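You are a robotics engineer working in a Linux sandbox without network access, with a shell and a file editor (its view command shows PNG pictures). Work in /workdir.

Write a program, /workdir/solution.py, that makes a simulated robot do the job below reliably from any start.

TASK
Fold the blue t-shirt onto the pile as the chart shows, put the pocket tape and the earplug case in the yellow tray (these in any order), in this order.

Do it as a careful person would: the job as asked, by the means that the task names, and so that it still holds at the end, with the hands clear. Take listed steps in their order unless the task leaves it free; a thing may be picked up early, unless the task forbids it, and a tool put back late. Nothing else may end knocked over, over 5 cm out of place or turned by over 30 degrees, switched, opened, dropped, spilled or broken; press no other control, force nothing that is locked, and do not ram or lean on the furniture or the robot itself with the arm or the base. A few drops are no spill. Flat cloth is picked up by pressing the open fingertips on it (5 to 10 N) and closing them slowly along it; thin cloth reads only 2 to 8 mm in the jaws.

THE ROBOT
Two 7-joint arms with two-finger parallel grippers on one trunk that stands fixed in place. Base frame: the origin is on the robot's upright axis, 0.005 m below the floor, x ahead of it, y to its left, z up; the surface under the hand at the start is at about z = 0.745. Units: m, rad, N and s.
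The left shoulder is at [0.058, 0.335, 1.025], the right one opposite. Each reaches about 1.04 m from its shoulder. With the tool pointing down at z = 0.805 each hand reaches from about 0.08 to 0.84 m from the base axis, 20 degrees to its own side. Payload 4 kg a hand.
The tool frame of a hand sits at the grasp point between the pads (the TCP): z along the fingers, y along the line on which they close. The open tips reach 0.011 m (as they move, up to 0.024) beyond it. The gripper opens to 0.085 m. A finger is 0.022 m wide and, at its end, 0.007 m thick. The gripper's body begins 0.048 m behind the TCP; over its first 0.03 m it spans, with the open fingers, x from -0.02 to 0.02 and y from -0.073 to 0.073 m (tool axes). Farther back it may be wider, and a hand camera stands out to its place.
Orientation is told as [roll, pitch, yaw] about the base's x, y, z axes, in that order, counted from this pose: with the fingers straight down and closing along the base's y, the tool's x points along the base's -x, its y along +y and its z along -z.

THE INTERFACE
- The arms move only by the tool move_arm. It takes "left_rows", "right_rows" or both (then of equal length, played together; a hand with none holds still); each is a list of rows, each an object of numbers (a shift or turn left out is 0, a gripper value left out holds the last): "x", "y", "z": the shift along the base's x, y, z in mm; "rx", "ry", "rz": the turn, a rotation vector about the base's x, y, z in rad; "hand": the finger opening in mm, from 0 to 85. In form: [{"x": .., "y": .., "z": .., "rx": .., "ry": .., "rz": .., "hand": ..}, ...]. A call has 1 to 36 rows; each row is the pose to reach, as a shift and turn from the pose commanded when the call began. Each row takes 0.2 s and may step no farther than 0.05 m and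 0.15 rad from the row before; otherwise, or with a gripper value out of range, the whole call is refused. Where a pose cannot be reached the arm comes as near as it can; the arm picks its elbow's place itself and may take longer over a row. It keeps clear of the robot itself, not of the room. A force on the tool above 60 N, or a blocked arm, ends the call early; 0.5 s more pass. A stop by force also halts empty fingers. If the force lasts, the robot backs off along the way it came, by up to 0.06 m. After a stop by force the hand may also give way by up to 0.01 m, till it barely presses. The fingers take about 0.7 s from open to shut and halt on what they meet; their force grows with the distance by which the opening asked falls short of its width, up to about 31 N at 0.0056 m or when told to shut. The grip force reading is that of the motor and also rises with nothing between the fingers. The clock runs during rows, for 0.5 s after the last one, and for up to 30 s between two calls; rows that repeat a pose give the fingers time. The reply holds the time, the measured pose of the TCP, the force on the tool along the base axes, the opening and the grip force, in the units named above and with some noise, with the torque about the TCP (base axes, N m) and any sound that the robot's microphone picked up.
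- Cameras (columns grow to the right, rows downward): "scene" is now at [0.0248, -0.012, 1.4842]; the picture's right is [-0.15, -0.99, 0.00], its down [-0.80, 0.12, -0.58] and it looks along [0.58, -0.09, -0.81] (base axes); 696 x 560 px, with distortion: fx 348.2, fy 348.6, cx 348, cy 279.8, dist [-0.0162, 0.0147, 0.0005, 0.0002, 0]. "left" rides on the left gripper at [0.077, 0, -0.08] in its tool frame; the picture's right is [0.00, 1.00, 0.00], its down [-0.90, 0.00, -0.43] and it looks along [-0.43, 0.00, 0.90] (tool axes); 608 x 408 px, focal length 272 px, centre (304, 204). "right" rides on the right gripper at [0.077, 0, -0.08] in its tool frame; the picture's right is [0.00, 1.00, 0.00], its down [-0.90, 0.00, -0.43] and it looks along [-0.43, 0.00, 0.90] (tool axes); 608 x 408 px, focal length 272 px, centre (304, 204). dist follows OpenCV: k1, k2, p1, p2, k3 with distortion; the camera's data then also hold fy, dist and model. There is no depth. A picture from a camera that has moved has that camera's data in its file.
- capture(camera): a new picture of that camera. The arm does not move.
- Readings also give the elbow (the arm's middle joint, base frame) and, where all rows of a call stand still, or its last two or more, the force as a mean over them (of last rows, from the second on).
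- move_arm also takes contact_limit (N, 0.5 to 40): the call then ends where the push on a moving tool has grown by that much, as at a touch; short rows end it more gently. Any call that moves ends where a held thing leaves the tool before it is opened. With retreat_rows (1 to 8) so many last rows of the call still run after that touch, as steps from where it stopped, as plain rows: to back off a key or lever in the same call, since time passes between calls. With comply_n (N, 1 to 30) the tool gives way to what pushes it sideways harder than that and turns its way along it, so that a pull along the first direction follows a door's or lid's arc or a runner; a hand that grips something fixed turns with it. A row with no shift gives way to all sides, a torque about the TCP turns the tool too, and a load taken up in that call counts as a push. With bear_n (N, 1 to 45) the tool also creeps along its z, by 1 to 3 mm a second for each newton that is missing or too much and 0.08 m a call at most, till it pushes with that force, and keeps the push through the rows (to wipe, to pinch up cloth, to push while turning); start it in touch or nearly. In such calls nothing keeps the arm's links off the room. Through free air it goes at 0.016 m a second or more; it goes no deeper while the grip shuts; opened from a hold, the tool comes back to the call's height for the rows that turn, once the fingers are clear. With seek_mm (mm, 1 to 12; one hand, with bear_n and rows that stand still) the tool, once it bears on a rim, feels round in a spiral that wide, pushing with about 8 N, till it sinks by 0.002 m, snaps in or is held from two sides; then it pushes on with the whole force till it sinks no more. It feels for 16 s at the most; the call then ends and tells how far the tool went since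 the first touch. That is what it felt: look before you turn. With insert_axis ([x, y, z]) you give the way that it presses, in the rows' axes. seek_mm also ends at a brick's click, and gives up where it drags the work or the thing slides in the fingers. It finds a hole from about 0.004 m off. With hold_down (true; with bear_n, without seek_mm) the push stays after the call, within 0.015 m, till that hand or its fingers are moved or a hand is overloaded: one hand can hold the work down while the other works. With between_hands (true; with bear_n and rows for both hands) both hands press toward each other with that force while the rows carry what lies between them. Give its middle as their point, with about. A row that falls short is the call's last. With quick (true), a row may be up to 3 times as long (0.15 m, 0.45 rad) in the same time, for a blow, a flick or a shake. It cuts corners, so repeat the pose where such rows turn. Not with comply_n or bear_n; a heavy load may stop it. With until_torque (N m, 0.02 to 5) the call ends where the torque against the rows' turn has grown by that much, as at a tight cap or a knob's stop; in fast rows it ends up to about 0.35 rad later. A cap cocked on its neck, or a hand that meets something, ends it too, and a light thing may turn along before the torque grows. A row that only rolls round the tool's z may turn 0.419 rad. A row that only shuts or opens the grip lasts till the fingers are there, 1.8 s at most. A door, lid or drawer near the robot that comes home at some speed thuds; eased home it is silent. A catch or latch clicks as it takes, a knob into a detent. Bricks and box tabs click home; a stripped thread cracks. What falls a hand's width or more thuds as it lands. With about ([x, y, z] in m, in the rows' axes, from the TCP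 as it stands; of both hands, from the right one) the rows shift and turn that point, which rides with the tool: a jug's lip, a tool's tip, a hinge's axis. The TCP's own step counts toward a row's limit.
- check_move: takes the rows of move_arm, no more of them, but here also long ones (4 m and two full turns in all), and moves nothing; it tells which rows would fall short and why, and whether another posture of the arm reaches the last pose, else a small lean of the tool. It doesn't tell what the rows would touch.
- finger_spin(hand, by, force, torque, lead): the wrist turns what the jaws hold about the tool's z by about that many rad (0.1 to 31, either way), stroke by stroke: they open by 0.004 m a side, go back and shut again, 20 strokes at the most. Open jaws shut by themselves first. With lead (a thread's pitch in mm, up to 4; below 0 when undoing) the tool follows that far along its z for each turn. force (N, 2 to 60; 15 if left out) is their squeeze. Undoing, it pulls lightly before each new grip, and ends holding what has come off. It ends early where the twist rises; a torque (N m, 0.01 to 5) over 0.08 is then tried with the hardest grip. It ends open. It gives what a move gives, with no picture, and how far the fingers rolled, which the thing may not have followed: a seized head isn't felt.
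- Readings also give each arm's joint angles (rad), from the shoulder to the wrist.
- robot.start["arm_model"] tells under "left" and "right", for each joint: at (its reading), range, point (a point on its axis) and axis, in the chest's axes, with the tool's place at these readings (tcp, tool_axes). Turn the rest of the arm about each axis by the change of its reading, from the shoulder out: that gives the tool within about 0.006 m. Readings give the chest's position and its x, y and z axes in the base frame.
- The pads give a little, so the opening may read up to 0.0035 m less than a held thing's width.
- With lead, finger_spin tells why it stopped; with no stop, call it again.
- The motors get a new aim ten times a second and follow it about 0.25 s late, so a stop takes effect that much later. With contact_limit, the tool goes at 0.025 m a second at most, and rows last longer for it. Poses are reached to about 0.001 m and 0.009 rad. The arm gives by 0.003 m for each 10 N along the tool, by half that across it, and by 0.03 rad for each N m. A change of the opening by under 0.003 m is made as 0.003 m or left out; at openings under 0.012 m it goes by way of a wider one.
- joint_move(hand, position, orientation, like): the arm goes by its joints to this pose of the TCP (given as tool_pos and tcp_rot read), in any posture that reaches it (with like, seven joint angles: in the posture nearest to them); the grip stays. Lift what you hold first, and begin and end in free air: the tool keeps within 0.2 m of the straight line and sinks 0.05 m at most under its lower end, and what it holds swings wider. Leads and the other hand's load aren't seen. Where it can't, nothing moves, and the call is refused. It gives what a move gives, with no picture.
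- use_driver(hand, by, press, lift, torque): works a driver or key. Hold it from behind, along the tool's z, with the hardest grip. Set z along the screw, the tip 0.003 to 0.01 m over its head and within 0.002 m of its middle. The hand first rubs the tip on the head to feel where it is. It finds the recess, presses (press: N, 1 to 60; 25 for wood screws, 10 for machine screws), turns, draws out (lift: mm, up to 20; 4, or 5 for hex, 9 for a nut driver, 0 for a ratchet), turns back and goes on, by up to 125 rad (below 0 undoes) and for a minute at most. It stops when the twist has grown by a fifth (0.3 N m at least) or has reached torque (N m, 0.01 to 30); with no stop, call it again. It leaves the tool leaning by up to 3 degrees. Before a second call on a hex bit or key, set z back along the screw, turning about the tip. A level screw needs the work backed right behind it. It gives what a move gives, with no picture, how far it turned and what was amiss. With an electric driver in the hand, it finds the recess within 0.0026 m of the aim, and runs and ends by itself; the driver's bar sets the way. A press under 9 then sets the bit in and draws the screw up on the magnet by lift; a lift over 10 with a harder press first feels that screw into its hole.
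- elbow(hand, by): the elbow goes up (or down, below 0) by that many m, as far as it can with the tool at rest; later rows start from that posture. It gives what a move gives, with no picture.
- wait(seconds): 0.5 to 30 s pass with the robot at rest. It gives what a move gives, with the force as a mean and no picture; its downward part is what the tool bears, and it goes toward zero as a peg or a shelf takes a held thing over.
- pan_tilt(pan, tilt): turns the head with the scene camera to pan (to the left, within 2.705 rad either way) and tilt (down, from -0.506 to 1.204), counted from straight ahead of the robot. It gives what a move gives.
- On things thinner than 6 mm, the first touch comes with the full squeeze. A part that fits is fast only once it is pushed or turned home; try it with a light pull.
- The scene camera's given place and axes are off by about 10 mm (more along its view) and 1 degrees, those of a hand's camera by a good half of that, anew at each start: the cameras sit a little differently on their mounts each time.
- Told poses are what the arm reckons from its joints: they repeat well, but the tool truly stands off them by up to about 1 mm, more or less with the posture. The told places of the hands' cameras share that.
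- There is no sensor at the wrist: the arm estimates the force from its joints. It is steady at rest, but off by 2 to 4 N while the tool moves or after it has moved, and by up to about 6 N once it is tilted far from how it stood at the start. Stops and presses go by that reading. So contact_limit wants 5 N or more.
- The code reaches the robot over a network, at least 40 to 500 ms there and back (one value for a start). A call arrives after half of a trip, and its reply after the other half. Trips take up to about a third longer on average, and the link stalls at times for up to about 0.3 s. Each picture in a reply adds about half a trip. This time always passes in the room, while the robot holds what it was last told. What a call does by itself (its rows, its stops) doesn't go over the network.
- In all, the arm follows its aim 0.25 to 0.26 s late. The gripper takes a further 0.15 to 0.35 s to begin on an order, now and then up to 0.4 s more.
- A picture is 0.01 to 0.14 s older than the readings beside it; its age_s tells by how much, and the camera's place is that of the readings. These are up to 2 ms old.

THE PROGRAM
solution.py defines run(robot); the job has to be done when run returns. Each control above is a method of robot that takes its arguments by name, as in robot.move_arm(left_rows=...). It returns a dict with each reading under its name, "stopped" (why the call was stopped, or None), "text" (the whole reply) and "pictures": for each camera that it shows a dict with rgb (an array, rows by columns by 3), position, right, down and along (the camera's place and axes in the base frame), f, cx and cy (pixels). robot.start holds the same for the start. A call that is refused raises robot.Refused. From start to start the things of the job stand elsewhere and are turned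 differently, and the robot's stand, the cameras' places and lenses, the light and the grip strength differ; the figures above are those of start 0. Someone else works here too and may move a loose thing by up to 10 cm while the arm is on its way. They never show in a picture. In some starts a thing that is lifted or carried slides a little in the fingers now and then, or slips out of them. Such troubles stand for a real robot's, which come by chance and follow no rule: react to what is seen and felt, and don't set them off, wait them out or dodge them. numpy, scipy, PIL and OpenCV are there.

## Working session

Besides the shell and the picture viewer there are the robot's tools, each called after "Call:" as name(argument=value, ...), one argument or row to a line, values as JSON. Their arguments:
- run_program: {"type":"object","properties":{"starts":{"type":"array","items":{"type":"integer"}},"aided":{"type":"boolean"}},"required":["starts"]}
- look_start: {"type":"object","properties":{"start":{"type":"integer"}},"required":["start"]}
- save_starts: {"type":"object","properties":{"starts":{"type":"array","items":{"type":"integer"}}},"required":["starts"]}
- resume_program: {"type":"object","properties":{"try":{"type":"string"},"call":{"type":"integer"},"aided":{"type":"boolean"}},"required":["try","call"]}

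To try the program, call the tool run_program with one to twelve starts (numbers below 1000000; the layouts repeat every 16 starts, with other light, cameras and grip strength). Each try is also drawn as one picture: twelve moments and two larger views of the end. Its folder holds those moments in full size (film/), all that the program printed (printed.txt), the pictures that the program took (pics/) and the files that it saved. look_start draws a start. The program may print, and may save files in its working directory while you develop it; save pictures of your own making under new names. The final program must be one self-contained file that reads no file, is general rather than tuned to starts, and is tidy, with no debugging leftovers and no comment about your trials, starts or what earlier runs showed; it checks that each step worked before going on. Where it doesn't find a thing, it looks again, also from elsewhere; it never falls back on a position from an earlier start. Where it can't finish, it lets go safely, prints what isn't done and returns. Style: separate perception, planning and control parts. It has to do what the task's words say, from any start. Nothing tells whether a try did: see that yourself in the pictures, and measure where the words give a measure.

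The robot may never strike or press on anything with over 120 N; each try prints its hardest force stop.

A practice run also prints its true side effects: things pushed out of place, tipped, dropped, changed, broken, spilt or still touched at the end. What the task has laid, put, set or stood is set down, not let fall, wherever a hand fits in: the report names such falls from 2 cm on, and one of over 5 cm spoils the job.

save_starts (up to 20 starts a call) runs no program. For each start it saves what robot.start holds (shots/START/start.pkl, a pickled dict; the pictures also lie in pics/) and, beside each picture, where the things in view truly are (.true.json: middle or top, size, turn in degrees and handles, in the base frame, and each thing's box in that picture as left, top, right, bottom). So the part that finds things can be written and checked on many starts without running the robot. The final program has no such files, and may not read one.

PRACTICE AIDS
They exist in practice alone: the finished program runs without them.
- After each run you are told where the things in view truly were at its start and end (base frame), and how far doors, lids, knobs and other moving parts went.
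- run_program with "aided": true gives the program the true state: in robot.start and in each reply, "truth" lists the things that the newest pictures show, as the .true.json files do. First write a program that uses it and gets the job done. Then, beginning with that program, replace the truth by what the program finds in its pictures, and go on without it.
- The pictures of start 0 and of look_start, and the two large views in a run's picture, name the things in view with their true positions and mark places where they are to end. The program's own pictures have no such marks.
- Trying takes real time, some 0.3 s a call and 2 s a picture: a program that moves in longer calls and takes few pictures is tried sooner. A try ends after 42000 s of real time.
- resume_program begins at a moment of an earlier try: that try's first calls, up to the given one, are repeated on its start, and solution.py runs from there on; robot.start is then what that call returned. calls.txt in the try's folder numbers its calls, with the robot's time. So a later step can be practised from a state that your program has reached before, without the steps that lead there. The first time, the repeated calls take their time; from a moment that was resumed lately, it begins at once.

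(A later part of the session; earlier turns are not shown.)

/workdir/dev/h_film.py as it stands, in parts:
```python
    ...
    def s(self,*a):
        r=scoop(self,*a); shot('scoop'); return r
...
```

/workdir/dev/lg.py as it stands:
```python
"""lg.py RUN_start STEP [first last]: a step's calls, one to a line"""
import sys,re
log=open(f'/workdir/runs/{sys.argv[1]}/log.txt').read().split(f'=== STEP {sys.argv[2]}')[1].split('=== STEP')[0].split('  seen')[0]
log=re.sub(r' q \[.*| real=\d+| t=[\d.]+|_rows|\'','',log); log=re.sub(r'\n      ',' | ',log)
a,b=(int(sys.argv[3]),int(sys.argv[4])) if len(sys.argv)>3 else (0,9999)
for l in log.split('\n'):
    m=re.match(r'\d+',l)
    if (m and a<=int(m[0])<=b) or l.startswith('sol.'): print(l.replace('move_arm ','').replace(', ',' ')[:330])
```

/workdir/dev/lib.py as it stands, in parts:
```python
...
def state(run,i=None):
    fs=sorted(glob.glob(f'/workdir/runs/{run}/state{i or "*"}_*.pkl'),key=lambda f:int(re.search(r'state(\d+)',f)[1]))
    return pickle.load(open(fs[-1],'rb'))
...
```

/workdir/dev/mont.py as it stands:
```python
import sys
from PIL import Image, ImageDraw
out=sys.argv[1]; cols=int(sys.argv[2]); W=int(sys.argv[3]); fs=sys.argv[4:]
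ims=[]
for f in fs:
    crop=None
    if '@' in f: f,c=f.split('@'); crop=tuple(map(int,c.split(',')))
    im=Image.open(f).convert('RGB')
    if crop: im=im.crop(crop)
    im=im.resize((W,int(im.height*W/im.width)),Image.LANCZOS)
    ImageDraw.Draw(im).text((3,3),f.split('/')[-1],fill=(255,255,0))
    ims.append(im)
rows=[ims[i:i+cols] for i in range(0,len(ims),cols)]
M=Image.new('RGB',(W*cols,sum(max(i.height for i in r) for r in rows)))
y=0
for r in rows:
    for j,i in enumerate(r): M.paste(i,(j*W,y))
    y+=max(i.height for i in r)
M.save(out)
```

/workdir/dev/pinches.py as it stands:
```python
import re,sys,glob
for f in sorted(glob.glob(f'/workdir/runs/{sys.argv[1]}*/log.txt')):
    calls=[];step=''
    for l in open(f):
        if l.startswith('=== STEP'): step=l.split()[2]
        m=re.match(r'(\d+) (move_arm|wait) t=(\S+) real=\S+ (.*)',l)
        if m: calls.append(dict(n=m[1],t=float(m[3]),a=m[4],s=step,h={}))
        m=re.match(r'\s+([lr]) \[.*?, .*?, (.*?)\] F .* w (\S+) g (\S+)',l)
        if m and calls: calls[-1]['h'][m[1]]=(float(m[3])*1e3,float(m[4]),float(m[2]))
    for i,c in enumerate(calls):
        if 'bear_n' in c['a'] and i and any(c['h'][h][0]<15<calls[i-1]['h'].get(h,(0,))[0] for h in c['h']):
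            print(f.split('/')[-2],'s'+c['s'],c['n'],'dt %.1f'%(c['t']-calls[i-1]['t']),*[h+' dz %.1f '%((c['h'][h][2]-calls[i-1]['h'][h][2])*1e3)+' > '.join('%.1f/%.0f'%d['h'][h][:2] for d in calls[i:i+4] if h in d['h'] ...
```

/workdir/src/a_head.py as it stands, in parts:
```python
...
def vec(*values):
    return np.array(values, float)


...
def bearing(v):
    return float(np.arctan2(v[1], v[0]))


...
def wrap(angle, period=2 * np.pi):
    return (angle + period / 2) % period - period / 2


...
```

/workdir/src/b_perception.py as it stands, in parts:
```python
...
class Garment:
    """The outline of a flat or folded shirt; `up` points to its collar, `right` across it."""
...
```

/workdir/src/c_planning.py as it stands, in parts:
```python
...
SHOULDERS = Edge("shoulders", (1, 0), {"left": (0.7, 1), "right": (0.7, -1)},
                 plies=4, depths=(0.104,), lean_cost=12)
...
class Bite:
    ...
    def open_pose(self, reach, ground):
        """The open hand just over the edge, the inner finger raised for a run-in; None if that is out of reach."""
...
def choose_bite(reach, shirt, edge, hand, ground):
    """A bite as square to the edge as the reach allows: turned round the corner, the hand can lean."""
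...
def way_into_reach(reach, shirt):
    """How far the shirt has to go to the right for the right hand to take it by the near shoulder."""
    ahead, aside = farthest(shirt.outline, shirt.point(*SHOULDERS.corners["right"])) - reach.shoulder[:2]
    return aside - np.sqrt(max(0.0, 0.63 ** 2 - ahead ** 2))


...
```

```bash
cd /workdir && grep -H VARIANT runs/028_*/log.txt; python3 dev/pinches.py 028 | grep s6; python3 dev/lg.py 028_start62 6 | cut -c1-250 | head -50; ls runs/028_start62 | grep -E 's6|f6'
```

```text
runs/028_start48/log.txt:VARIANT one
runs/028_start49/log.txt:VARIANT one
runs/028_start51/log.txt:VARIANT both
runs/028_start52/log.txt:VARIANT both
runs/028_start54/log.txt:VARIANT both
runs/028_start55/log.txt:VARIANT both
runs/028_start56/log.txt:VARIANT one
runs/028_start57/log.txt:VARIANT one
runs/028_start59/log.txt:VARIANT one
runs/028_start60/log.txt:VARIANT one
runs/028_start62/log.txt:VARIANT one
runs/028_start63/log.txt:VARIANT one
028_start48 s6 185 dt 5.0 l dz 0.3 8.8/39 > 8.0/38 > 8.0/38 | r dz 1.2 8.5/37 > 8.0/36 |
028_start48 s6 197 dt 5.5 l dz -1.1 10.5/36 > 10.0/34 > 9.5/32 > 8.8/29 |
028_start49 s6 171 dt 5.4 l dz 2.5 8.3/40 > 8.1/37 > 7.5/37 | r dz 2.7 8.8/44 > 8.3/42 |
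028_start49 s6 184 dt 6.0 l dz 3.1 9.1/43 > 8.3/43 > 8.1/42 > 7.5/40 |
028_start51 s6 172 dt 5.2 l dz 0.7 10.9/20 > 9.6/19 > 9.6/20 | r dz 2.1 11.6/18 > 10.9/15 > 10.9/16 |
028_start51 s6 191 dt 5.4 l dz -1.2 11.2/21 > 9.9/19 > 9.6/18 > 9.2/18 | r dz 0.0 9.9/21 > 9.6/19 > 9.2/20 > 8.9/18 |
028_start52 s6 172 dt 5.0 l dz 0.0 10.1/20 > 9.7/18 > 9.4/18 | r dz 0.4 10.8/21 > 9.7/20 > 9.7/19 |
028_start52 s6 191 dt 5.4 l dz -1.4 10.4/19 > 9.7/18 > 9.7/17 > 9.4/17 | r dz -1.5 10.1/20 > 9.7/19 > 9.7/20 > 9.4/18 |
028_start54 s6 172 dt 5.5 l dz 3.3 11.5/24 > 10.1/20 > 10.1/20 | r dz 0.7 10.3/24 > 9.6/22 > 9.6/23 |
028_start54 s6 192 dt 5.9 l dz 2.1 9.1/19 > 7.9/17 > 7.7/17 > 7.2/15 | r dz -2.8 8.4/22 > 7.9/22 > 7.9/21 > 7.7/21 |
028_start55 s6 184 dt 5.4 l dz 0.7 9.6/31 > 8.8/29 > 8.8/28 | r dz 0.0 10.9/31 > 10.4/30 > 10.4/31 |
028_start55 s6 203 dt 5.4 l dz -0.7 9.6/31 > 9.1/29 > 8.8/28 > 8.8/27 | r dz -2.2 9.1/30 > 8.8/29 > 8.3/29 > 8.1/28 |
028_start56 s6 170 dt 5.8 l dz 0.7 9.2/30 > 8.8/29 > 8.8/29 | r dz 0.3 11.7/31 > 10.8/30 |
028_start56 s6 182 dt 5.1 l dz -0.1 8.4/17 > 7.7/15 > 7.7/14 > 7.3/14 |
028_start57 s6 188 dt 5.9 l dz -0.7 9.6/36 > 8.8/33 | r dz -0.3 10.0/34 > 9.6/32 > 9.6/33 |
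028_start57 s6 201 dt 5.3 r dz 2.4 11.2/38 > 10.8/38 > 10.0/37 > 10.0/36 |
028_start59 s6 171 dt 5.2 l dz 0.4 9.3/28 > 8.4/26 | r dz 0.1 8.4/29 > 8.1/28 > 8.1/28 |
028_start59 s6 184 dt 5.7 r dz 1.6 12.3/27 > 11.7/26 > 11.1/23 > 10.5/22 |
028_start60 s6 199 dt 5.5 l dz 2.7 10.1/26 > 9.4/23 > 9.0/23 | r dz 1.3 10.9/28 > 9.7/26 |
028_start60 s6 212 dt 4.8 l dz 0.4 9.7/27 > 9.0/27 > 9.0/27 > 8.6/26 |
028_start62 s6 168 dt 6.0 l dz 3.6 10.9/21 > 9.7/18 | r dz 0.1 11.3/21 > 10.5/19 > 10.1/19 |
028_start62 s6 181 dt 5.4 r dz 1.2 12.5/19 > 11.7/18 > 10.9/16 > 10.9/15 |
028_start63 s6 174 dt 5.1 l dz 2.8 9.2/35 > 8.4/34 | r dz 1.7 10.5/35 > 9.7/34 > 9.7/33 |
028_start63 s6 187 dt 5.1 r dz 2.3 9.7/34 > 9.7/33 > 9.7/33 > 9.2/33 |
161 {left: 15 right: 15} | l [0.6443 0.1699 0.8718] F [-1.1 -1.0 -0.9] w 0.085 g 0.1 | r [0.4388 0.1676 0.8725] F [-0.4 0.2 0.4] w 0.085 g 0.0
162 {left: 2 right: 2} | l [0.6444 0.1698 0.8424] F [0.3 0.6 -1.6] w 0.085 g 0.1 | r [0.4389 0.1682 0.8416] F [0.5 0.3 -0.2] w 0.085 g 0.0
163 capture left
164 capture right
165 {left: 4 right: 4} | l [0.6604 0.1703 0.7819] F [1.3 -0.6 -0.7] w 0.085 g 0.1 | r [0.4433 0.1733 0.7834] F [-1.3 0.6 0.8] w 0.085 g 0.0
166 {left: 3 right: 3 bear_n: 7} | l [0.6612 0.1689 0.7775] F [-1.3 2.7 4.8] w 0.0862 g 1.2 | r [0.4448 0.1708 0.7794] F [0.4 1.0 2.9] w 0.085 g 0.8
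167 {left: 3 right: 3 bear_n: 7} | l [0.6615 0.1683 0.7761] F [-0.1 2.4 4.5] w 0.0866 g 1.4 | r [0.4449 0.1719 0.7784] F [-0.8 2.3 5.1] w 0.0854 g 1.5
168 {left: 21 right: 21 bear_n: 7} | l [0.66 0.105 0.7797] F [-2.0 -1.9 7.4] w 0.0109 g 20.9 | r [0.4597 0.1136 0.7785] F [0.4 1.7 7.1] w 0.0113 g 20.6
169 {left: 2 right: 2} | l [0.6591 0.1068 0.7886] F [-0.2 -0.6 -0.9] w 0.0097 g 18.3 | r [0.4584 0.1129 0.7893] F [-0.6 0.4 -2.2] w 0.0105 g 19.2
170 capture left
171 capture right
172 {right: 1} | r [0.4596 0.1132 0.794] F [-0.9 0.5 -1.3] w 0.0101 g 19.1
173 capture left
174 capture right
175 {right: 14} | r [0.4327 0.2192 0.8395] F [-0.9 1.3 -1.3] w 0.0281 g 0.1
176 {right: 4} | r [0.4399 0.1682 0.8418] F [0.4 0.6 1.1] w 0.085 g 0.1
177 capture right
178 {right: 4} | r [0.4432 0.1724 0.7832] F [-0.7 0.6 1.0] w 0.085 g 0.1
179 {right: 3 bear_n: 7} | r [0.4432 0.1715 0.7792] F [-1.4 2.1 5.1] w 0.0854 g 0.5
180 {right: 3 bear_n: 7} | r [0.4437 0.1718 0.7789] F [-2.5 2.6 5.3] w 0.0854 g 0.2
181 {right: 21 bear_n: 7} | r [0.4595 0.1115 0.7801] F [-0.5 2.6 7.5] w 0.0125 g 18.8
182 {right: 2} | r [0.4584 0.1095 0.7889] F [0.6 0.5 -1.0] w 0.0117 g 17.5
183 capture left
184 capture right
185 {left: 5 right: 5} | l [0.6593 0.0442 0.8848] F [0.3 -0.2 -0.5] w 0.0094 g 18.0 | r [0.4608 0.0504 0.8872] F [-0.9 2.0 -1.8] w 0.0109 g 16.1
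186 {left: 36 right: 36} | l [0.5663 -0.2565 0.9207] F [-2.4 0.3 -0.4] w 0.0086 g 16.1 | r [0.5742 -0.4608 0.9244] F [-2.9 1.3 -0.4] w 0.0109 g 15.0
187 {left: 5 right: 5} | l [0.6236 -0.2572 0.8301] F [-3.4 -1.5 1.4] w 0.0086 g 16.4 | r [0.6322 -0.461 0.833] F [-0.1 1.5 2.7] w 0.0109 g 15.7
188 capture left
189 capture right
190 {left: 12 right: 12} | l [0.7353 -0.2412 0.8845] F [0.5 0.4 -0.6] w 0.0277 g 0.1 | r [0.7507 -0.4759 0.8791] F [-0.5 1.6 0.3] w 0.0277 g 0.1
191 {left: 25} | l [0.391 0.5291 1.0692] F [0.1 0.5 -0.7] w 0.085 g 0.0
192 {right: 17} | r [0.5933 -0.377 0.873] F [-0.1 0.9 0.2] w 0.085 g 0.0
193 {right: 2} | r [0.5937 -0.3782 0.8523] F [-1.8 1.9 0.4] w 0.085 g 0.1
194 {right: 36} | r [0.5529 -0.4274 0.821] F [-0.8 0.6 -1.3] w 0.085 g 0.1
195 {right: 36} | r [0.4932 -0.3166 0.8524] F [0.3 0.9 -1.8] w 0.085 g 0.1
196 {right: 36} | r [0.4032 -0.4471 0.8515] F [-1.0 -0.2 -0.1] w 0.085 g 0.1
197 {right: 8} | r [0.4629 -0.3769 1.1465] F [-0.2 0.6 -1.1] w 0.085 g 0.1
198 capture right
sol.Unfinished: the shirt does not lie square on the pile
199 capture left
200 capture right
201 capture scene
v163_s6_left.jpg
v164_s6_right.jpg
v170_f6scoop_left.jpg
v171_f6scoop_right.jpg
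v173_f6land_left.jpg
v174_f6land_right.jpg
v177_s6_right.jpg
v183_f6scoop_left.jpg
v184_f6scoop_right.jpg
v188_f6land_left.jpg
v189_f6land_right.jpg
v198_s6_right.jpg
v199_s6_left.jpg
v200_s6_right.jpg
v201_s6_scene.jpg
```

```bash
cd /workdir && python3 dev/mont.py /tmp/b.png 4 440 $(ls runs/028_start62/v*6*_*.jpg | grep -E '_(s6|f6)' | head -12); python3 dev/mont.py /tmp/c.png 4 440 $(ls runs/028_start55/v*6*_*.jpg | grep -E '_(s6|f6)' | head -16)
```

```text
(no output)
```

View /tmp/b.png

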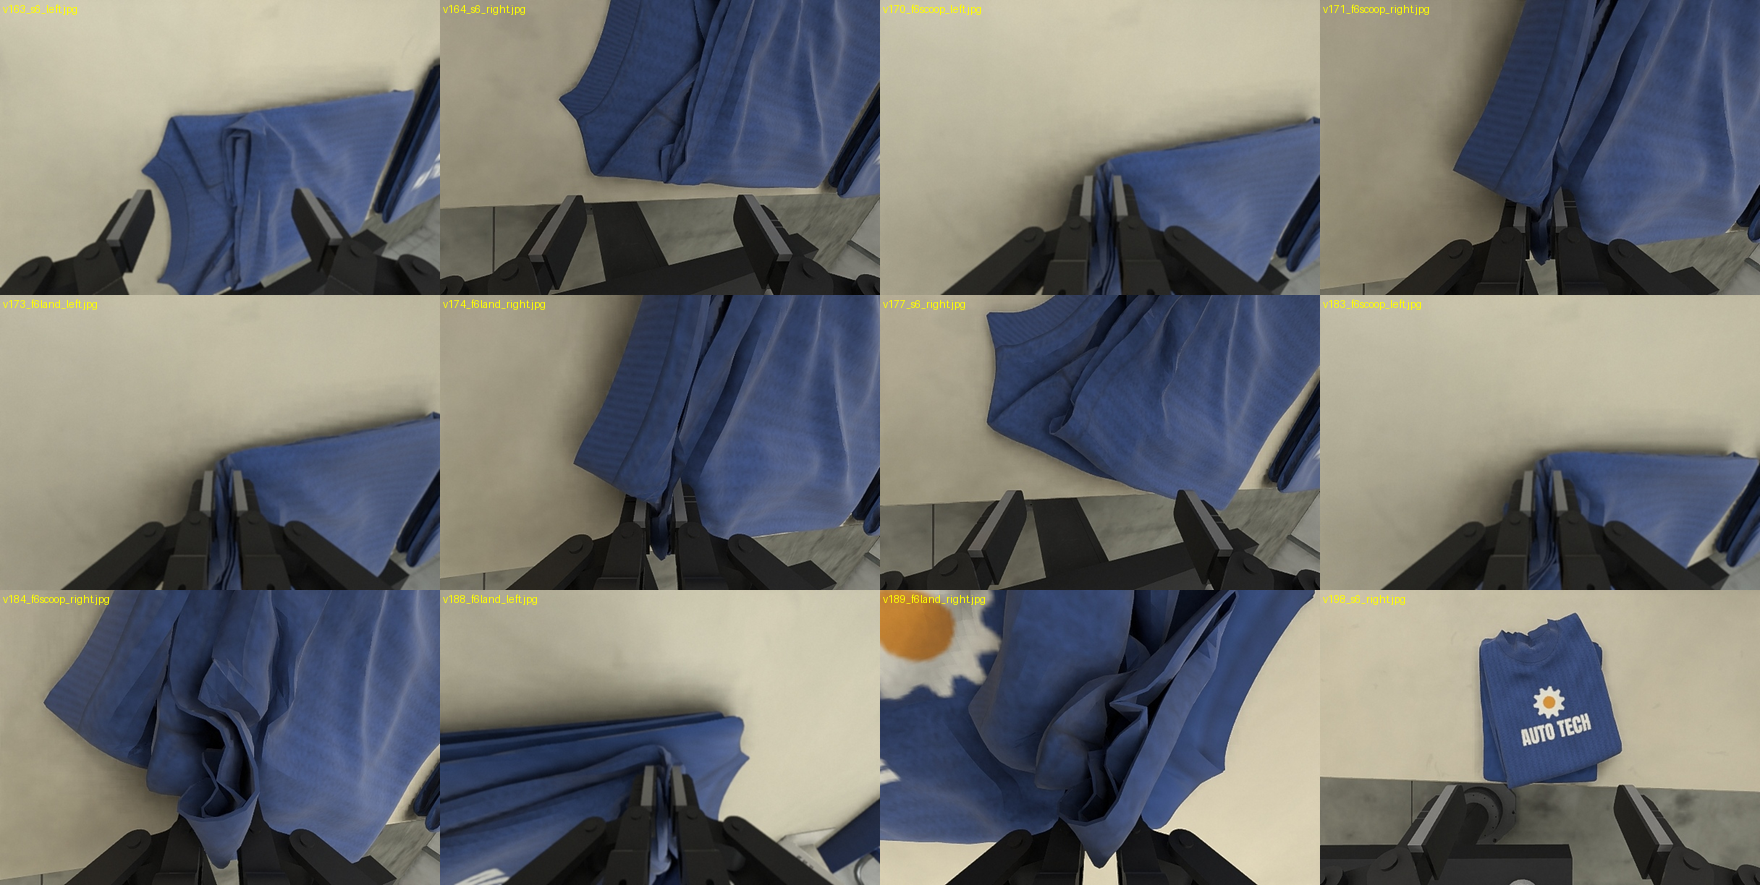

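View /tmp/c.png

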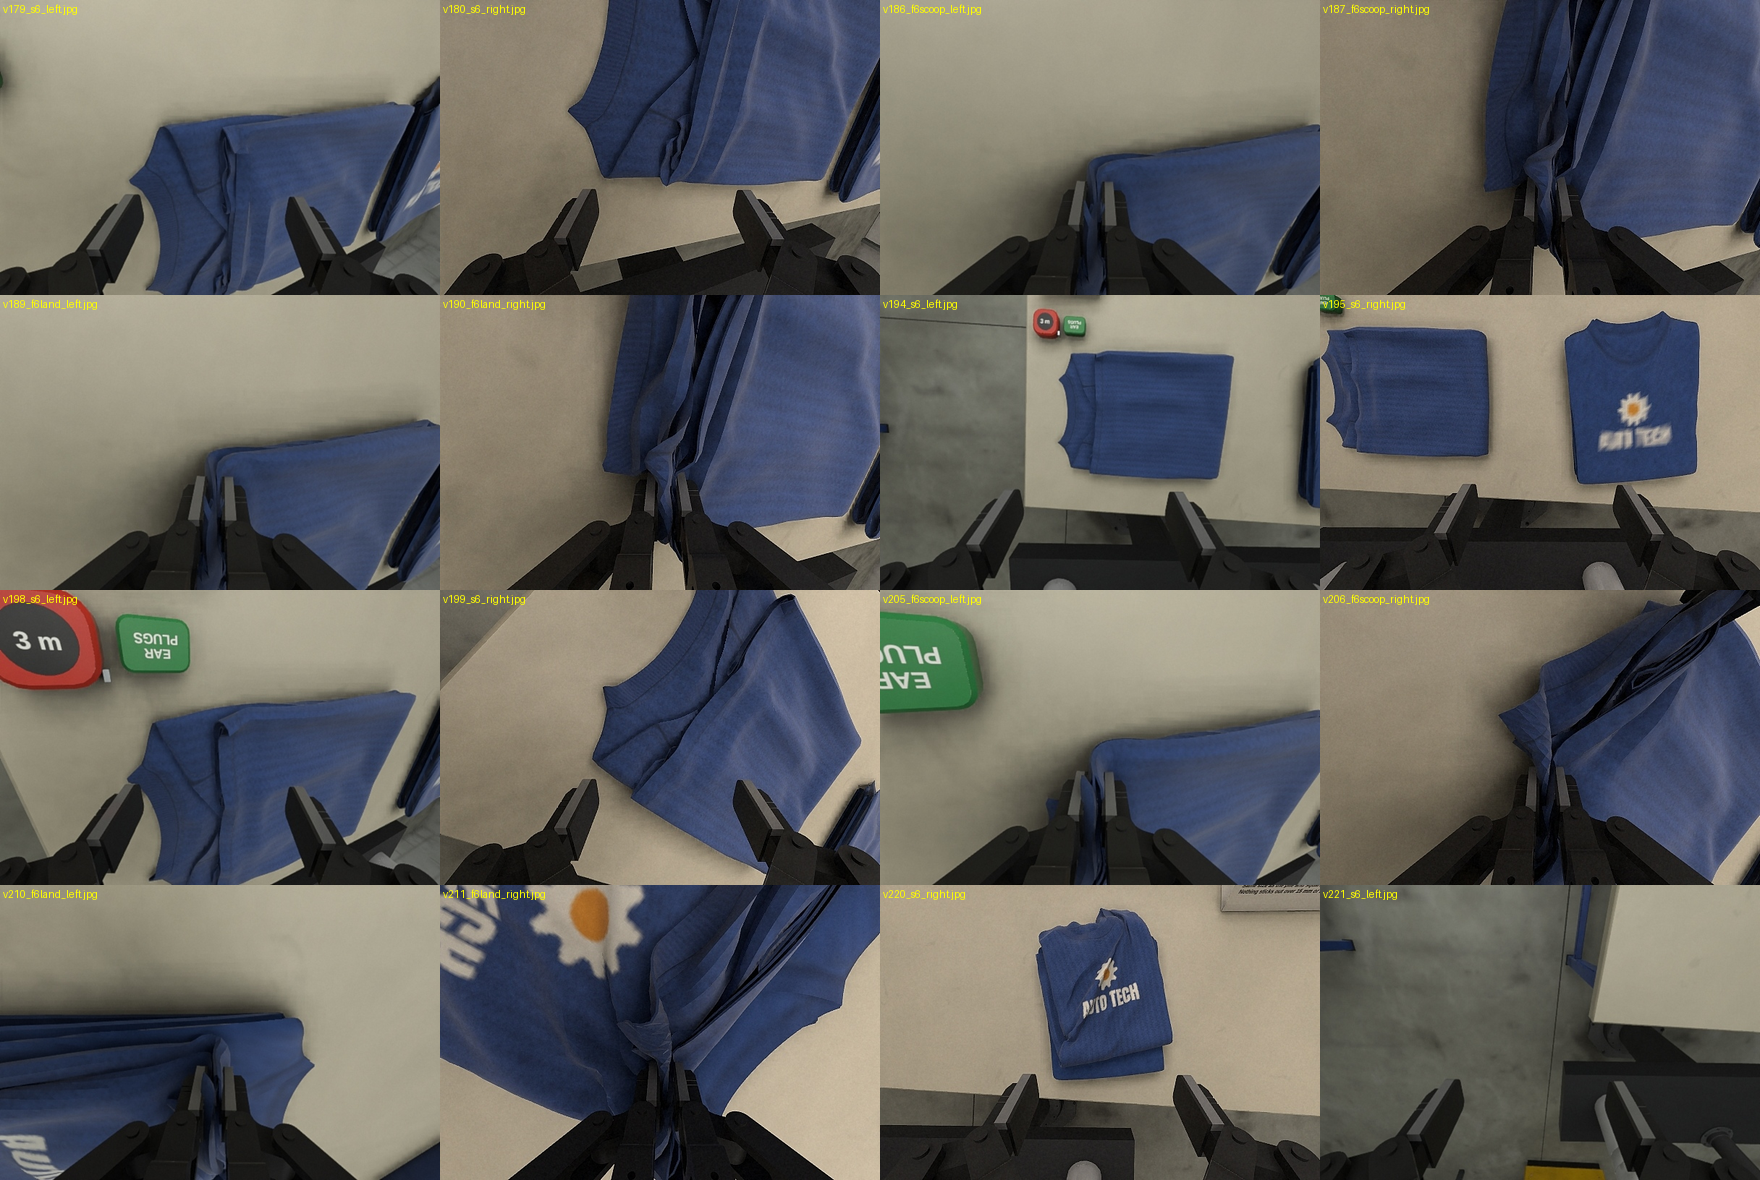

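```bash
cd /workdir && python3 - <<'E'
exec(open('/workdir/dev/lib.py').read())
for d in sorted(glob.glob('/workdir/runs/02[78]*')):
    run=d.split('/')[-1]
    j=state(run,5); s=j.scene.shirt; r=j.arms.reach['right']
    out=[]
    for extra in (0,0.02,0.04,0.06):
        g=Garment(s.outline+vec(0,extra),s.up)
        b=choose_bite(r,g,SHOULDERS,'right',j.scene.ground); p=b.open_pose(r,j.scene.ground)
        out.append('%4.0f:%3.0f/%.2f'%(way_into_reach(r,g)*1e3,np.degrees(wrap(bearing(b.outward)-bearing(g.up))),p.lean))
    b=choose_bite(j.arms.reach['left'],s,SHOULDERS,'left',j.scene.ground); p=b.open_pose(j.arms.reach['left'],j.scene.ground)
    print(run,*out,' left %3.0f/%.2f'%(np.degrees(wrap(bearing(b.outward)-bearing(s.up))),p.lean),'L %.3f W %.3f'%(s.length,s.width))
E
grep -l "left the tool" runs/02[2-8]*/log.txt | wc -l; grep -H "left the tool" runs/02[2-8]*/log.txt | cut -c1-200; for r in 027 028; do python3 dev/pinches.py $r | grep -v s6; done
```

```text
027_start48   -7: 10/0.02   13: 15/0.06   33: 25/0.06   53: 30/0.10  left   0/0.00 L 0.378 W 0.276
027_start49  -22:  5/0.00   -2: 10/0.02   18: 15/0.06   38: 25/0.06  left   0/0.00 L 0.367 W 0.269
027_start50    5: 15/0.02   25: 20/0.06   45: 25/0.10   65: 35/0.10  left   0/0.00 L 0.381 W 0.281
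027_start51   20: 20/0.04   40: 25/0.06   60: 30/0.10   80: 35/0.12  left   0/0.00 L 0.373 W 0.287
027_start52   23: 20/0.06   43: 25/0.10   63: 30/0.12   83: 40/0.10  left   0/0.00 L 0.372 W 0.278
027_start53   15: 15/0.04   35: 20/0.08   55: 25/0.10   75: 35/0.10  left   0/0.00 L 0.379 W 0.288
027_start54   22: 20/0.06   42: 25/0.10   62: 30/0.12   82: 40/0.12  left   0/0.00 L 0.386 W 0.277
027_start56  -29:  0/0.02   -9: 10/0.02   11: 15/0.06   31: 25/0.06  left   0/0.00 L 0.377 W 0.269
027_start58  -10: 10/0.02   10: 15/0.06   30: 20/0.08   50: 30/0.08  left   0/0.00 L 0.377 W 0.277
027_start59   -8: 10/0.02   12: 15/0.06   32: 25/0.06   52: 30/0.08  left   0/0.00 L 0.378 W 0.273
027_start60  -17:  5/0.00    3: 10/0.02   23: 15/0.06   43: 25/0.06  left   0/0.00 L 0.379 W 0.270
027_start61   -1: 10/0.04   19: 20/0.04   39: 25/0.08   59: 30/0.10  left   0/0.00 L 0.374 W 0.279
028_start48   15: 15/0.06   35: 25/0.06   55: 30/0.10   75: 35/0.12  left   0/0.00 L 0.379 W 0.276
028_start49  -11: 10/0.02    9: 15/0.06   29: 20/0.08   49: 30/0.08  left   0/0.00 L 0.374 W 0.273
028_start51   -3: 10/0.04   17: 20/0.04   37: 25/0.08   57: 30/0.10  left   0/0.00 L 0.372 W 0.286
028_start52   14: 15/0.06   34: 25/0.06   54: 30/0.08   74: 35/0.10  left   0/0.00 L 0.372 W 0.280
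028_start54    4: 15/0.02   24: 20/0.06   44: 25/0.10   64: 30/0.12  left   0/0.00 L 0.379 W 0.284
028_start55   -0: 10/0.04   20: 20/0.04   40: 25/0.08   60: 30/0.10  left   0/0.00 L 0.369 W 0.274
028_start56   -7: 10/0.04   13: 20/0.04   33: 25/0.06   53: 30/0.10  left   0/0.00 L 0.378 W 0.279
028_start57   -4: 10/0.02   16: 15/0.06   36: 25/0.06   56: 30/0.10  left   0/0.00 L 0.376 W 0.278
028_start59    3: 15/0.02   23: 20/0.04   43: 25/0.08   63: 30/0.12  left   0/0.00 L 0.380 W 0.279
028_start60    5: 15/0.04   25: 20/0.08   45: 25/0.10   65: 35/0.10  left   0/0.00 L 0.379 W 0.267
028_start62    1: 15/0.00   21: 20/0.04   41: 25/0.08   61: 30/0.10  left   0/0.00 L 0.372 W 0.270
028_start63   -2: 10/0.04   18: 20/0.04   38: 25/0.08   58: 30/0.12  left   0/0.00 L 0.385 W 0.280
15
runs/023_start51/log.txt:58 move_arm t=109.1 real=88 {'left_rows': 13} stopped in row 7 (left hand): the held thing left the tool; the commanded pose is now the measured one
runs/023_start61/log.txt:235 move_arm t=558.8 real=4025 {'left_rows': 15} stopped in row 7 (left hand): the held thing left the tool; the commanded pose is now the measured one
runs/024_start62/log.txt:121 move_arm t=228.1 real=1505 {'left_rows': 17, 'right_rows': 17} stopped in row 3 (left hand): the held thing left the tool; the commanded pose is now the measured one
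runs/025_start56/log.txt:49 move_arm t=114.5 real=110 {'left_rows': 22} stopped in row 15 (left hand): the held thing left the tool; the commanded pose is now the measured one
runs/025_start61/log.txt:60 move_arm t=146.8 real=139 {'left_rows': 13} stopped in row 8 (left hand): the held thing left the tool; the commanded pose is now the measured one
runs/026_start54/log.txt:121 move_arm t=253.5 real=2065 {'left_rows': 16, 'right_rows': 16} stopped in row 3 (left hand): the held thing left the tool; the commanded pose is now the measured one
runs/026_start57/log.txt:60 move_arm t=153.1 real=166 {'left_rows': 23} stopped in row 16 (left hand): the held thing left the tool; the commanded pose is now the measured one
runs/026_start60/log.txt:46 move_arm t=84.0 real=96 {'left_rows': 12} stopped in row 11 (left hand): the held thing left the tool; the commanded pose is now the measured one
runs/026_start60/log.txt:69 move_arm t=122.8 real=140 {'left_rows': 14} stopped in row 12 (left hand): the held thing left the tool; the commanded pose is now the measured one
runs/026_start63/log.txt:154 move_arm t=307.5 real=3238 {'right_rows': 15} stopped in row 3 (right hand): the held thing left the tool; the commanded pose is now the measured one
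runs/027_start51/log.txt:58 move_arm t=108.7 real=108 {'left_rows': 13} stopped in row 13 (left hand): the held thing left the tool; the commanded pose is now the measured one
runs/027_start56/log.txt:47 move_arm t=103.7 real=99 {'left_rows': 22} stopped in row 20 (left hand): the held thing left the tool; the commanded pose is now the measured one
runs/027_start56/log.txt:72 move_arm t=146.8 real=143 {'left_rows': 15} stopped in row 8 (left hand): the held thing left the tool; the commanded pose is now the measured one
runs/027_start56/log.txt:85 move_arm t=165.5 real=161 {'left_rows': 13} stopped in row 8 (left hand): the held thing left the tool; the commanded pose is now the measured one
runs/027_start58/log.txt:48 move_arm t=99.8 real=97 {'left_rows': 29} stopped in row 14 (left hand): the held thing left the tool; the commanded pose is now the measured one
runs/027_start58/log.txt:71 move_arm t=139.4 real=139 {'left_rows': 13} stopped in row 12 (left hand): the held thing left the tool; the commanded pose is now the measured one
runs/027_start60/log.txt:46 move_arm t=84.9 real=82 {'left_rows': 12} stopped in row 8 (left hand): the held thing left the tool; the commanded pose is now the measured one
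runs/028_start57/log.txt:62 move_arm t=148.5 real=140 {'left_rows': 23} stopped in row 5 (left hand): the held thing left the tool; the commanded pose is now the measured one
runs/028_start60/log.txt:60 move_arm t=107.9 real=104 {'left_rows': 14} stopped in row 11 (left hand): the held thing left the tool; the commanded pose is now the measured one
runs/028_start60/log.txt:73 move_arm t=125.1 real=119 {'left_rows': 8} stopped in row 4 (left hand): the held thing left the tool; the commanded pose is now the measured one
027_start48 s2 73 dt 1.6 l dz 0.2 2.0/38 > 2.0/38 > 2.0/38 | r dz 0.3 2.7/6 > 2.0/39 > 2.0/39 > 2.0/39 |
027_start48 s3 106 dt 2.3 l dz 0.0 3.2/7 > 2.5/39 > 2.5/39 > 2.0/39 | r dz 0.7 3.5/39 > 3.5/39 > 3.5/38 |
027_start48 s4 133 dt 1.8 l dz 1.1 4.7/4 > 2.7/39 > 2.7/39 | r dz 1.1 4.5/8 > 4.5/6 > 3.2/39 > 3.2/39 |
027_start49 s2 71 dt 2.5 l dz 0.3 2.1/44 > 2.1/44 > 2.1/43 | r dz 0.2 2.1/11 > 0.8/44 > 0.8/43 > 0.8/44 |
027_start49 s3 102 dt 2.7 l dz 0.0 2.9/44 > 2.9/44 > 2.9/44 | r dz 1.1 3.6/10 > 2.9/44 > 2.9/44 > 2.9/44 |
027_start49 s4 130 dt 2.7 l dz 0.5 4.4/15 > 3.6/44 > 3.6/44 > 3.6/44 | r dz 0.9 3.9/15 > 3.6/43 > 3.6/44 > 3.6/44 |
027_start50 s2 74 dt 2.0 l dz 0.2 2.4/10 > 2.4/24 > 1.9/23 > 1.9/24 | r dz 0.2 2.7/10 > 2.4/23 > 2.4/24 > 2.4/24 |
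027_start50 s3 105 dt 2.3 l dz 0.2 3.2/5 > 2.4/24 > 2.4/24 > 2.4/24 | r dz 0.7 3.2/8 > 2.7/24 > 2.4/24 > 2.4/24 |
027_start50 s4 135 dt 1.8 l dz 0.4 3.5/24 > 3.5/24 | r dz 0.4 4.3/6 > 4.3/6 > 3.5/24 > 3.5/24 |
027_start51 s2 68 dt 1.6 l dz 0.2 2.6/6 > 2.3/20 > 2.0/20 > 2.0/21 | r dz 0.2 3.3/5 > 2.3/21 > 2.3/21 > 2.3/21 |
027_start51 s3 100 dt 1.8 l dz 0.6 3.3/4 > 2.3/21 > 2.3/21 > 2.3/21 | r dz 0.4 3.3/4 > 2.0/21 > 2.0/21 > 2.0/21 |
027_start51 s4 127 dt 1.7 l dz 0.6 3.6/4 > 2.6/21 > 2.6/21 | r dz 0.9 5.3/5 > 5.0/5 > 4.0/21 > 3.6/21 |
027_start52 s2 71 dt 2.0 l dz 0.3 2.9/8 > 2.5/21 > 2.5/21 > 2.5/21 | r dz 0.4 2.9/9 > 2.9/21 > 2.9/21 > 2.9/21 |
027_start52 s3 106 dt 2.3 l dz -0.1 4.3/3 > 4.3/3 > 3.2/21 > 3.2/20 | r dz 0.7 4.3/4 > 4.3/4 > 3.2/21 > 3.2/21 |
027_start52 s4 135 dt 1.7 l dz 0.9 6.5/4 > 3.6/17 > 3.6/16 > 3.6/16 | r dz 0.9 4.7/15 > 4.3/21 > 4.3/20 |
027_start53 s2 70 dt 2.5 l dz 0.2 2.4/20 > 2.4/20 > 2.4/20 > 2.4/20 | r dz 0.0 2.0/32 > 2.0/31 > 2.0/32 > 2.0/31 |
027_start53 s3 101 dt 2.2 l dz 0.4 3.6/13 > 2.8/42 > 2.8/42 > 2.8/41 | r dz 0.8 3.6/42 > 3.6/42 > 3.6/42 |
027_start53 s4 129 dt 2.7 l dz 1.0 4.4/5 > 2.8/42 > 2.8/42 | r dz 0.9 4.4/7 > 4.4/7 > 3.6/41 > 3.6/42 |
027_start54 s2 71 dt 2.3 l dz 0.4 2.4/21 > 2.4/21 > 2.4/21 | r dz 0.9 2.9/4 > 2.4/25 > 2.4/25 > 2.4/25 |
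027_start54 s3 104 dt 2.4 l dz 0.2 3.6/4 > 3.6/3 > 2.4/23 > 2.4/23 | r dz 0.9 4.3/25 > 4.3/25 |
027_start54 s4 133 dt 2.5 l dz 1.0 2.9/24 > 2.9/25 > 2.4/24 > 2.4/24 | r dz 0.9 3.6/24 > 3.6/25 > 3.6/25 > 3.1/25 |
027_start56 s2 109 dt 2.4 l dz 0.3 2.4/29 > 2.0/29 > 2.0/29 | r dz 0.3 2.9/13 > 2.4/32 > 2.4/32 > 2.4/32 |
027_start56 s3 144 dt 2.0 l dz -0.2 2.9/12 > 2.4/32 > 2.4/32 > 2.4/32 | r dz 0.9 4.0/32 > 4.0/32 > 4.0/32 |
027_start56 s4 171 dt 2.0 l dz 1.0 5.3/3 > 3.3/32 > 3.3/31 > 2.9/32 | r dz 1.3 4.4/10 > 3.5/32 > 3.5/31 > 3.5/32 |
027_start58 s2 95 dt 1.6 l dz 0.2 1.9/30 > 1.9/29 > 1.9/30 | r dz 0.5 2.4/11 > 2.4/34 > 2.4/34 > 2.4/34 |
027_start58 s3 127 dt 2.4 l dz 0.4 3.6/9 > 2.9/34 > 2.9/34 > 2.9/34 | r dz 0.6 4.8/10 > 3.6/34 > 3.6/34 > 3.6/33 |
027_start58 s4 154 dt 1.9 l dz 0.6 3.1/34 > 3.1/34 > 3.1/34 | r dz 0.6 6.5/8 > 4.3/26 > 4.3/25 > 4.3/25 |
027_start59 s2 69 dt 2.0 l dz 0.4 2.4/13 > 2.1/29 > 2.1/29 > 2.1/29 | r dz 0.1 2.4/8 > 1.5/29 > 1.5/28 > 1.5/28 |
027_start59 s3 101 dt 2.2 l dz 0.2 3.6/8 > 2.7/28 > 2.7/28 > 2.7/29 | r dz 0.6 4.5/18 > 4.5/18 > 4.5/18 |
027_start59 s4 133 dt 2.2 l dz -0.1 2.4/29 > 2.4/29 > 2.4/29 > 2.4/29 | r dz 1.0 3.6/29 > 3.6/28 > 3.6/29 > 3.3/28 |
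027_start60 s2 80 dt 2.0 l dz 0.1 2.3/11 > 2.0/28 > 2.0/28 > 2.0/28 | r dz 0.4 2.3/19 > 2.3/19 > 2.3/19 |
027_start60 s3 112 dt 1.7 l dz -0.2 3.5/9 > 3.1/27 > 2.7/28 > 2.7/28 | r dz 0.7 3.9/28 > 3.9/28 > 3.9/28 |
027_start60 s4 141 dt 1.8 l dz 1.2 4.7/5 > 4.3/3 > 2.3/28 > 2.3/27 | r dz 0.6 5.9/8 > 5.9/8 > 4.7/28 > 4.7/28 |
027_start61 s2 70 dt 1.9 l dz 0.6 2.3/10 > 2.3/25 > 2.0/24 > 2.0/24 | r dz 0.3 2.9/4 > 2.0/25 > 2.0/25 > 2.0/25 |
027_start61 s3 103 dt 2.2 l dz 0.6 4.0/8 > 2.9/25 > 2.9/25 > 2.9/25 | r dz 0.8 4.0/15 > 4.0/25 > 3.6/25 > 3.6/25 |
027_start61 s4 131 dt 2.1 l dz 1.1 3.6/8 > 2.9/24 > 2.3/25 | r dz 0.6 4.4/7 > 4.4/6 > 3.6/25 > 3.6/25 |
028_start48 s2 86 dt 2.1 l dz 0.0 2.0/39 > 2.0/39 > 2.0/39 > 2.0/39 | r dz 0.7 2.5/33 > 2.5/32 > 2.5/33 > 2.5/32 |
028_start48 s3 118 dt 2.2 l dz 0.1 2.7/6 > 2.0/39 > 2.0/39 > 2.0/39 | r dz 0.6 4.7/10 > 3.5/39 > 3.5/39 > 3.5/38 |
028_start48 s4 145 dt 1.8 l dz 0.9 4.7/7 > 4.5/5 > 3.2/39 > 3.2/38 | r dz 1.3 4.5/38 > 4.5/38 |
028_start49 s2 73 dt 1.9 l dz 0.3 2.3/18 > 2.3/18 > 2.3/18 > 2.3/18 | r dz 0.5 2.1/16 > 2.1/15 > 2.1/16 > 2.1/16 |
028_start49 s3 104 dt 2.7 l dz -0.1 2.9/12 > 2.3/41 > 2.3/41 > 2.3/41 | r dz 1.3 2.9/6 > 2.1/44 > 2.1/44 > 2.1/44 |
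028_start49 s4 132 dt 2.7 l dz 0.7 4.4/15 > 3.1/44 > 3.1/44 > 3.1/44 | r dz 1.3 3.6/44 > 3.6/44 > 3.6/44 |
028_start51 s2 72 dt 2.0 l dz 0.2 2.6/7 > 2.3/21 > 2.3/21 > 2.3/21 | r dz 0.3 2.3/9 > 2.0/21 > 2.0/21 > 2.0/21 |
028_start51 s3 104 dt 1.8 l dz -0.1 2.6/10 > 2.3/21 > 2.3/21 > 2.3/21 | r dz 0.3 5.0/21 > 5.0/20 > 5.0/22 |
028_start51 s4 131 dt 1.8 l dz 0.4 5.3/5 > 4.3/4 > 3.6/21 > 3.3/21 | r dz 0.5 5.6/3 > 5.3/3 > 4.0/21 > 4.0/21 |
028_start52 s2 74 dt 1.5 l dz 0.0 2.9/8 > 2.5/21 > 2.5/21 > 2.5/21 | r dz 1.0 2.5/8 > 2.5/21 > 2.5/21 > 2.5/21 |
028_start52 s3 108 dt 1.8 l dz -0.1 4.0/2 > 2.5/20 > 2.5/21 | r dz 1.0 5.0/5 > 5.0/5 > 4.3/21 > 4.3/20 |
028_start52 s4 137 dt 2.2 l dz 1.0 6.1/4 > 3.6/18 > 3.2/18 > 3.2/18 | r dz 1.0 6.1/2 > 4.0/21 > 4.0/20 > 4.0/21 |
028_start54 s2 73 dt 2.3 l dz 0.2 2.4/24 > 1.9/24 > 1.9/24 | r dz 0.3 2.4/7 > 1.9/25 > 1.9/25 > 1.9/25 |
028_start54 s3 106 dt 2.1 l dz 0.4 2.9/2 > 1.9/25 > 1.9/25 > 1.9/25 | r dz 1.0 4.1/25 > 4.1/25 > 4.1/25 |
028_start54 s4 133 dt 2.5 l dz 0.5 3.6/25 > 3.6/25 > 3.1/25 | r dz 0.9 6.7/4 > 4.1/18 > 3.6/17 > 3.6/17 |
028_start55 s2 83 dt 1.6 l dz 0.1 2.1/28 > 2.1/26 > 2.1/27 > 2.1/26 | r dz 0.9 2.3/31 > 2.3/31 > 2.3/31 > 2.3/31 |
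028_start55 s3 115 dt 2.3 l dz 0.3 2.3/8 > 2.1/31 > 2.1/31 > 2.1/31 | r dz 0.5 3.9/30 > 3.9/31 > 3.9/31 |
028_start55 s4 144 dt 1.8 l dz 0.6 3.9/30 > 3.6/31 | r dz 1.1 4.7/7 > 4.7/6 > 3.6/31 > 3.6/30 |
028_start56 s2 74 dt 1.8 l dz 0.1 2.0/31 > 2.0/31 > 2.0/31 > 2.0/31 | r dz 0.5 2.0/24 > 2.0/23 > 2.0/23 > 2.0/23 |
028_start56 s3 105 dt 1.9 l dz -0.5 2.9/9 > 2.4/32 > 2.4/32 > 2.4/32 | r dz 0.8 3.3/31 > 3.3/32 > 3.3/31 |
028_start56 s4 132 dt 1.9 l dz 0.6 4.0/8 > 3.3/32 > 3.3/32 > 3.3/32 | r dz 1.7 4.4/10 > 3.5/32 > 3.5/32 > 3.5/31 |
028_start57 s2 85 dt 1.9 l dz 0.2 2.4/13 > 2.0/39 > 2.0/39 > 2.0/39 | r dz 0.9 1.6/24 > 1.6/25 > 1.6/25 |
028_start57 s3 120 dt 2.8 l dz -0.2 2.7/9 > 2.0/39 > 2.0/39 > 2.0/39 | r dz 0.6 3.6/39 > 3.6/39 > 3.6/38 |
028_start57 s4 148 dt 2.8 l dz 0.6 4.4/10 > 4.4/10 > 3.6/39 > 3.2/39 | r dz 0.7 4.4/11 > 3.6/39 > 3.6/39 |
028_start59 s2 72 dt 2.0 l dz 0.1 2.7/7 > 2.1/29 > 2.1/29 > 2.1/29 | r dz 0.4 2.4/10 > 2.4/29 > 2.4/29 > 2.4/28 |
028_start59 s3 104 dt 2.2 l dz 0.2 2.7/10 > 2.4/29 > 2.4/29 > 2.4/29 | r dz 0.2 4.5/29 > 4.5/29 > 4.5/29 |
028_start59 s4 132 dt 2.6 l dz 0.6 2.1/29 > 2.1/29 > 2.1/29 | r dz 0.9 4.5/8 > 3.6/29 > 3.6/28 > 3.6/29 |
028_start60 s2 97 dt 2.0 l dz 0.5 2.3/12 > 2.0/28 > 2.0/28 > 2.0/28 | r dz 0.5 2.3/20 > 2.3/21 > 2.3/21 |
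028_start60 s3 130 dt 1.8 l dz 0.0 3.1/4 > 2.3/28 > 2.3/28 > 2.3/28 | r dz 0.5 3.9/28 > 3.9/28 > 3.9/28 |
028_start60 s4 159 dt 1.7 l dz 0.9 4.7/4 > 2.7/28 > 2.3/28 | r dz 0.9 4.7/6 > 4.7/7 > 3.9/28 > 3.9/28 |
028_start62 s2 71 dt 1.7 l dz 0.2 2.7/8 > 2.3/20 > 2.3/21 > 2.3/21 | r dz 0.5 2.7/3 > 2.0/21 > 2.0/21 > 2.0/21 |
028_start62 s3 104 dt 1.9 l dz 0.1 3.1/21 > 3.1/21 > 3.1/21 > 3.1/20 | r dz 0.8 3.9/21 > 3.9/21 > 3.9/21 > 3.9/20 |
028_start62 s4 132 dt 1.8 l dz 1.0 4.3/5 > 4.3/4 > 3.5/21 > 3.5/20 | r dz 1.4 3.9/21 > 3.5/21 |
028_start63 s2 72 dt 2.3 l dz -0.1 2.3/16 > 2.3/16 > 2.3/16 | r dz 0.2 2.1/13 > 2.1/35 > 2.1/34 > 2.1/34 |
028_start63 s3 106 dt 2.4 l dz 0.4 2.1/35 > 2.1/35 > 2.1/35 | r dz 0.7 2.7/11 > 2.1/35 > 2.1/34 > 2.1/35 |
028_start63 s4 134 dt 2.4 l dz 0.9 4.0/12 > 3.2/35 > 3.2/35 > 3.2/35 | r dz 1.0 4.0/12 > 3.2/35 > 3.2/34 > 3.2/35 |
```

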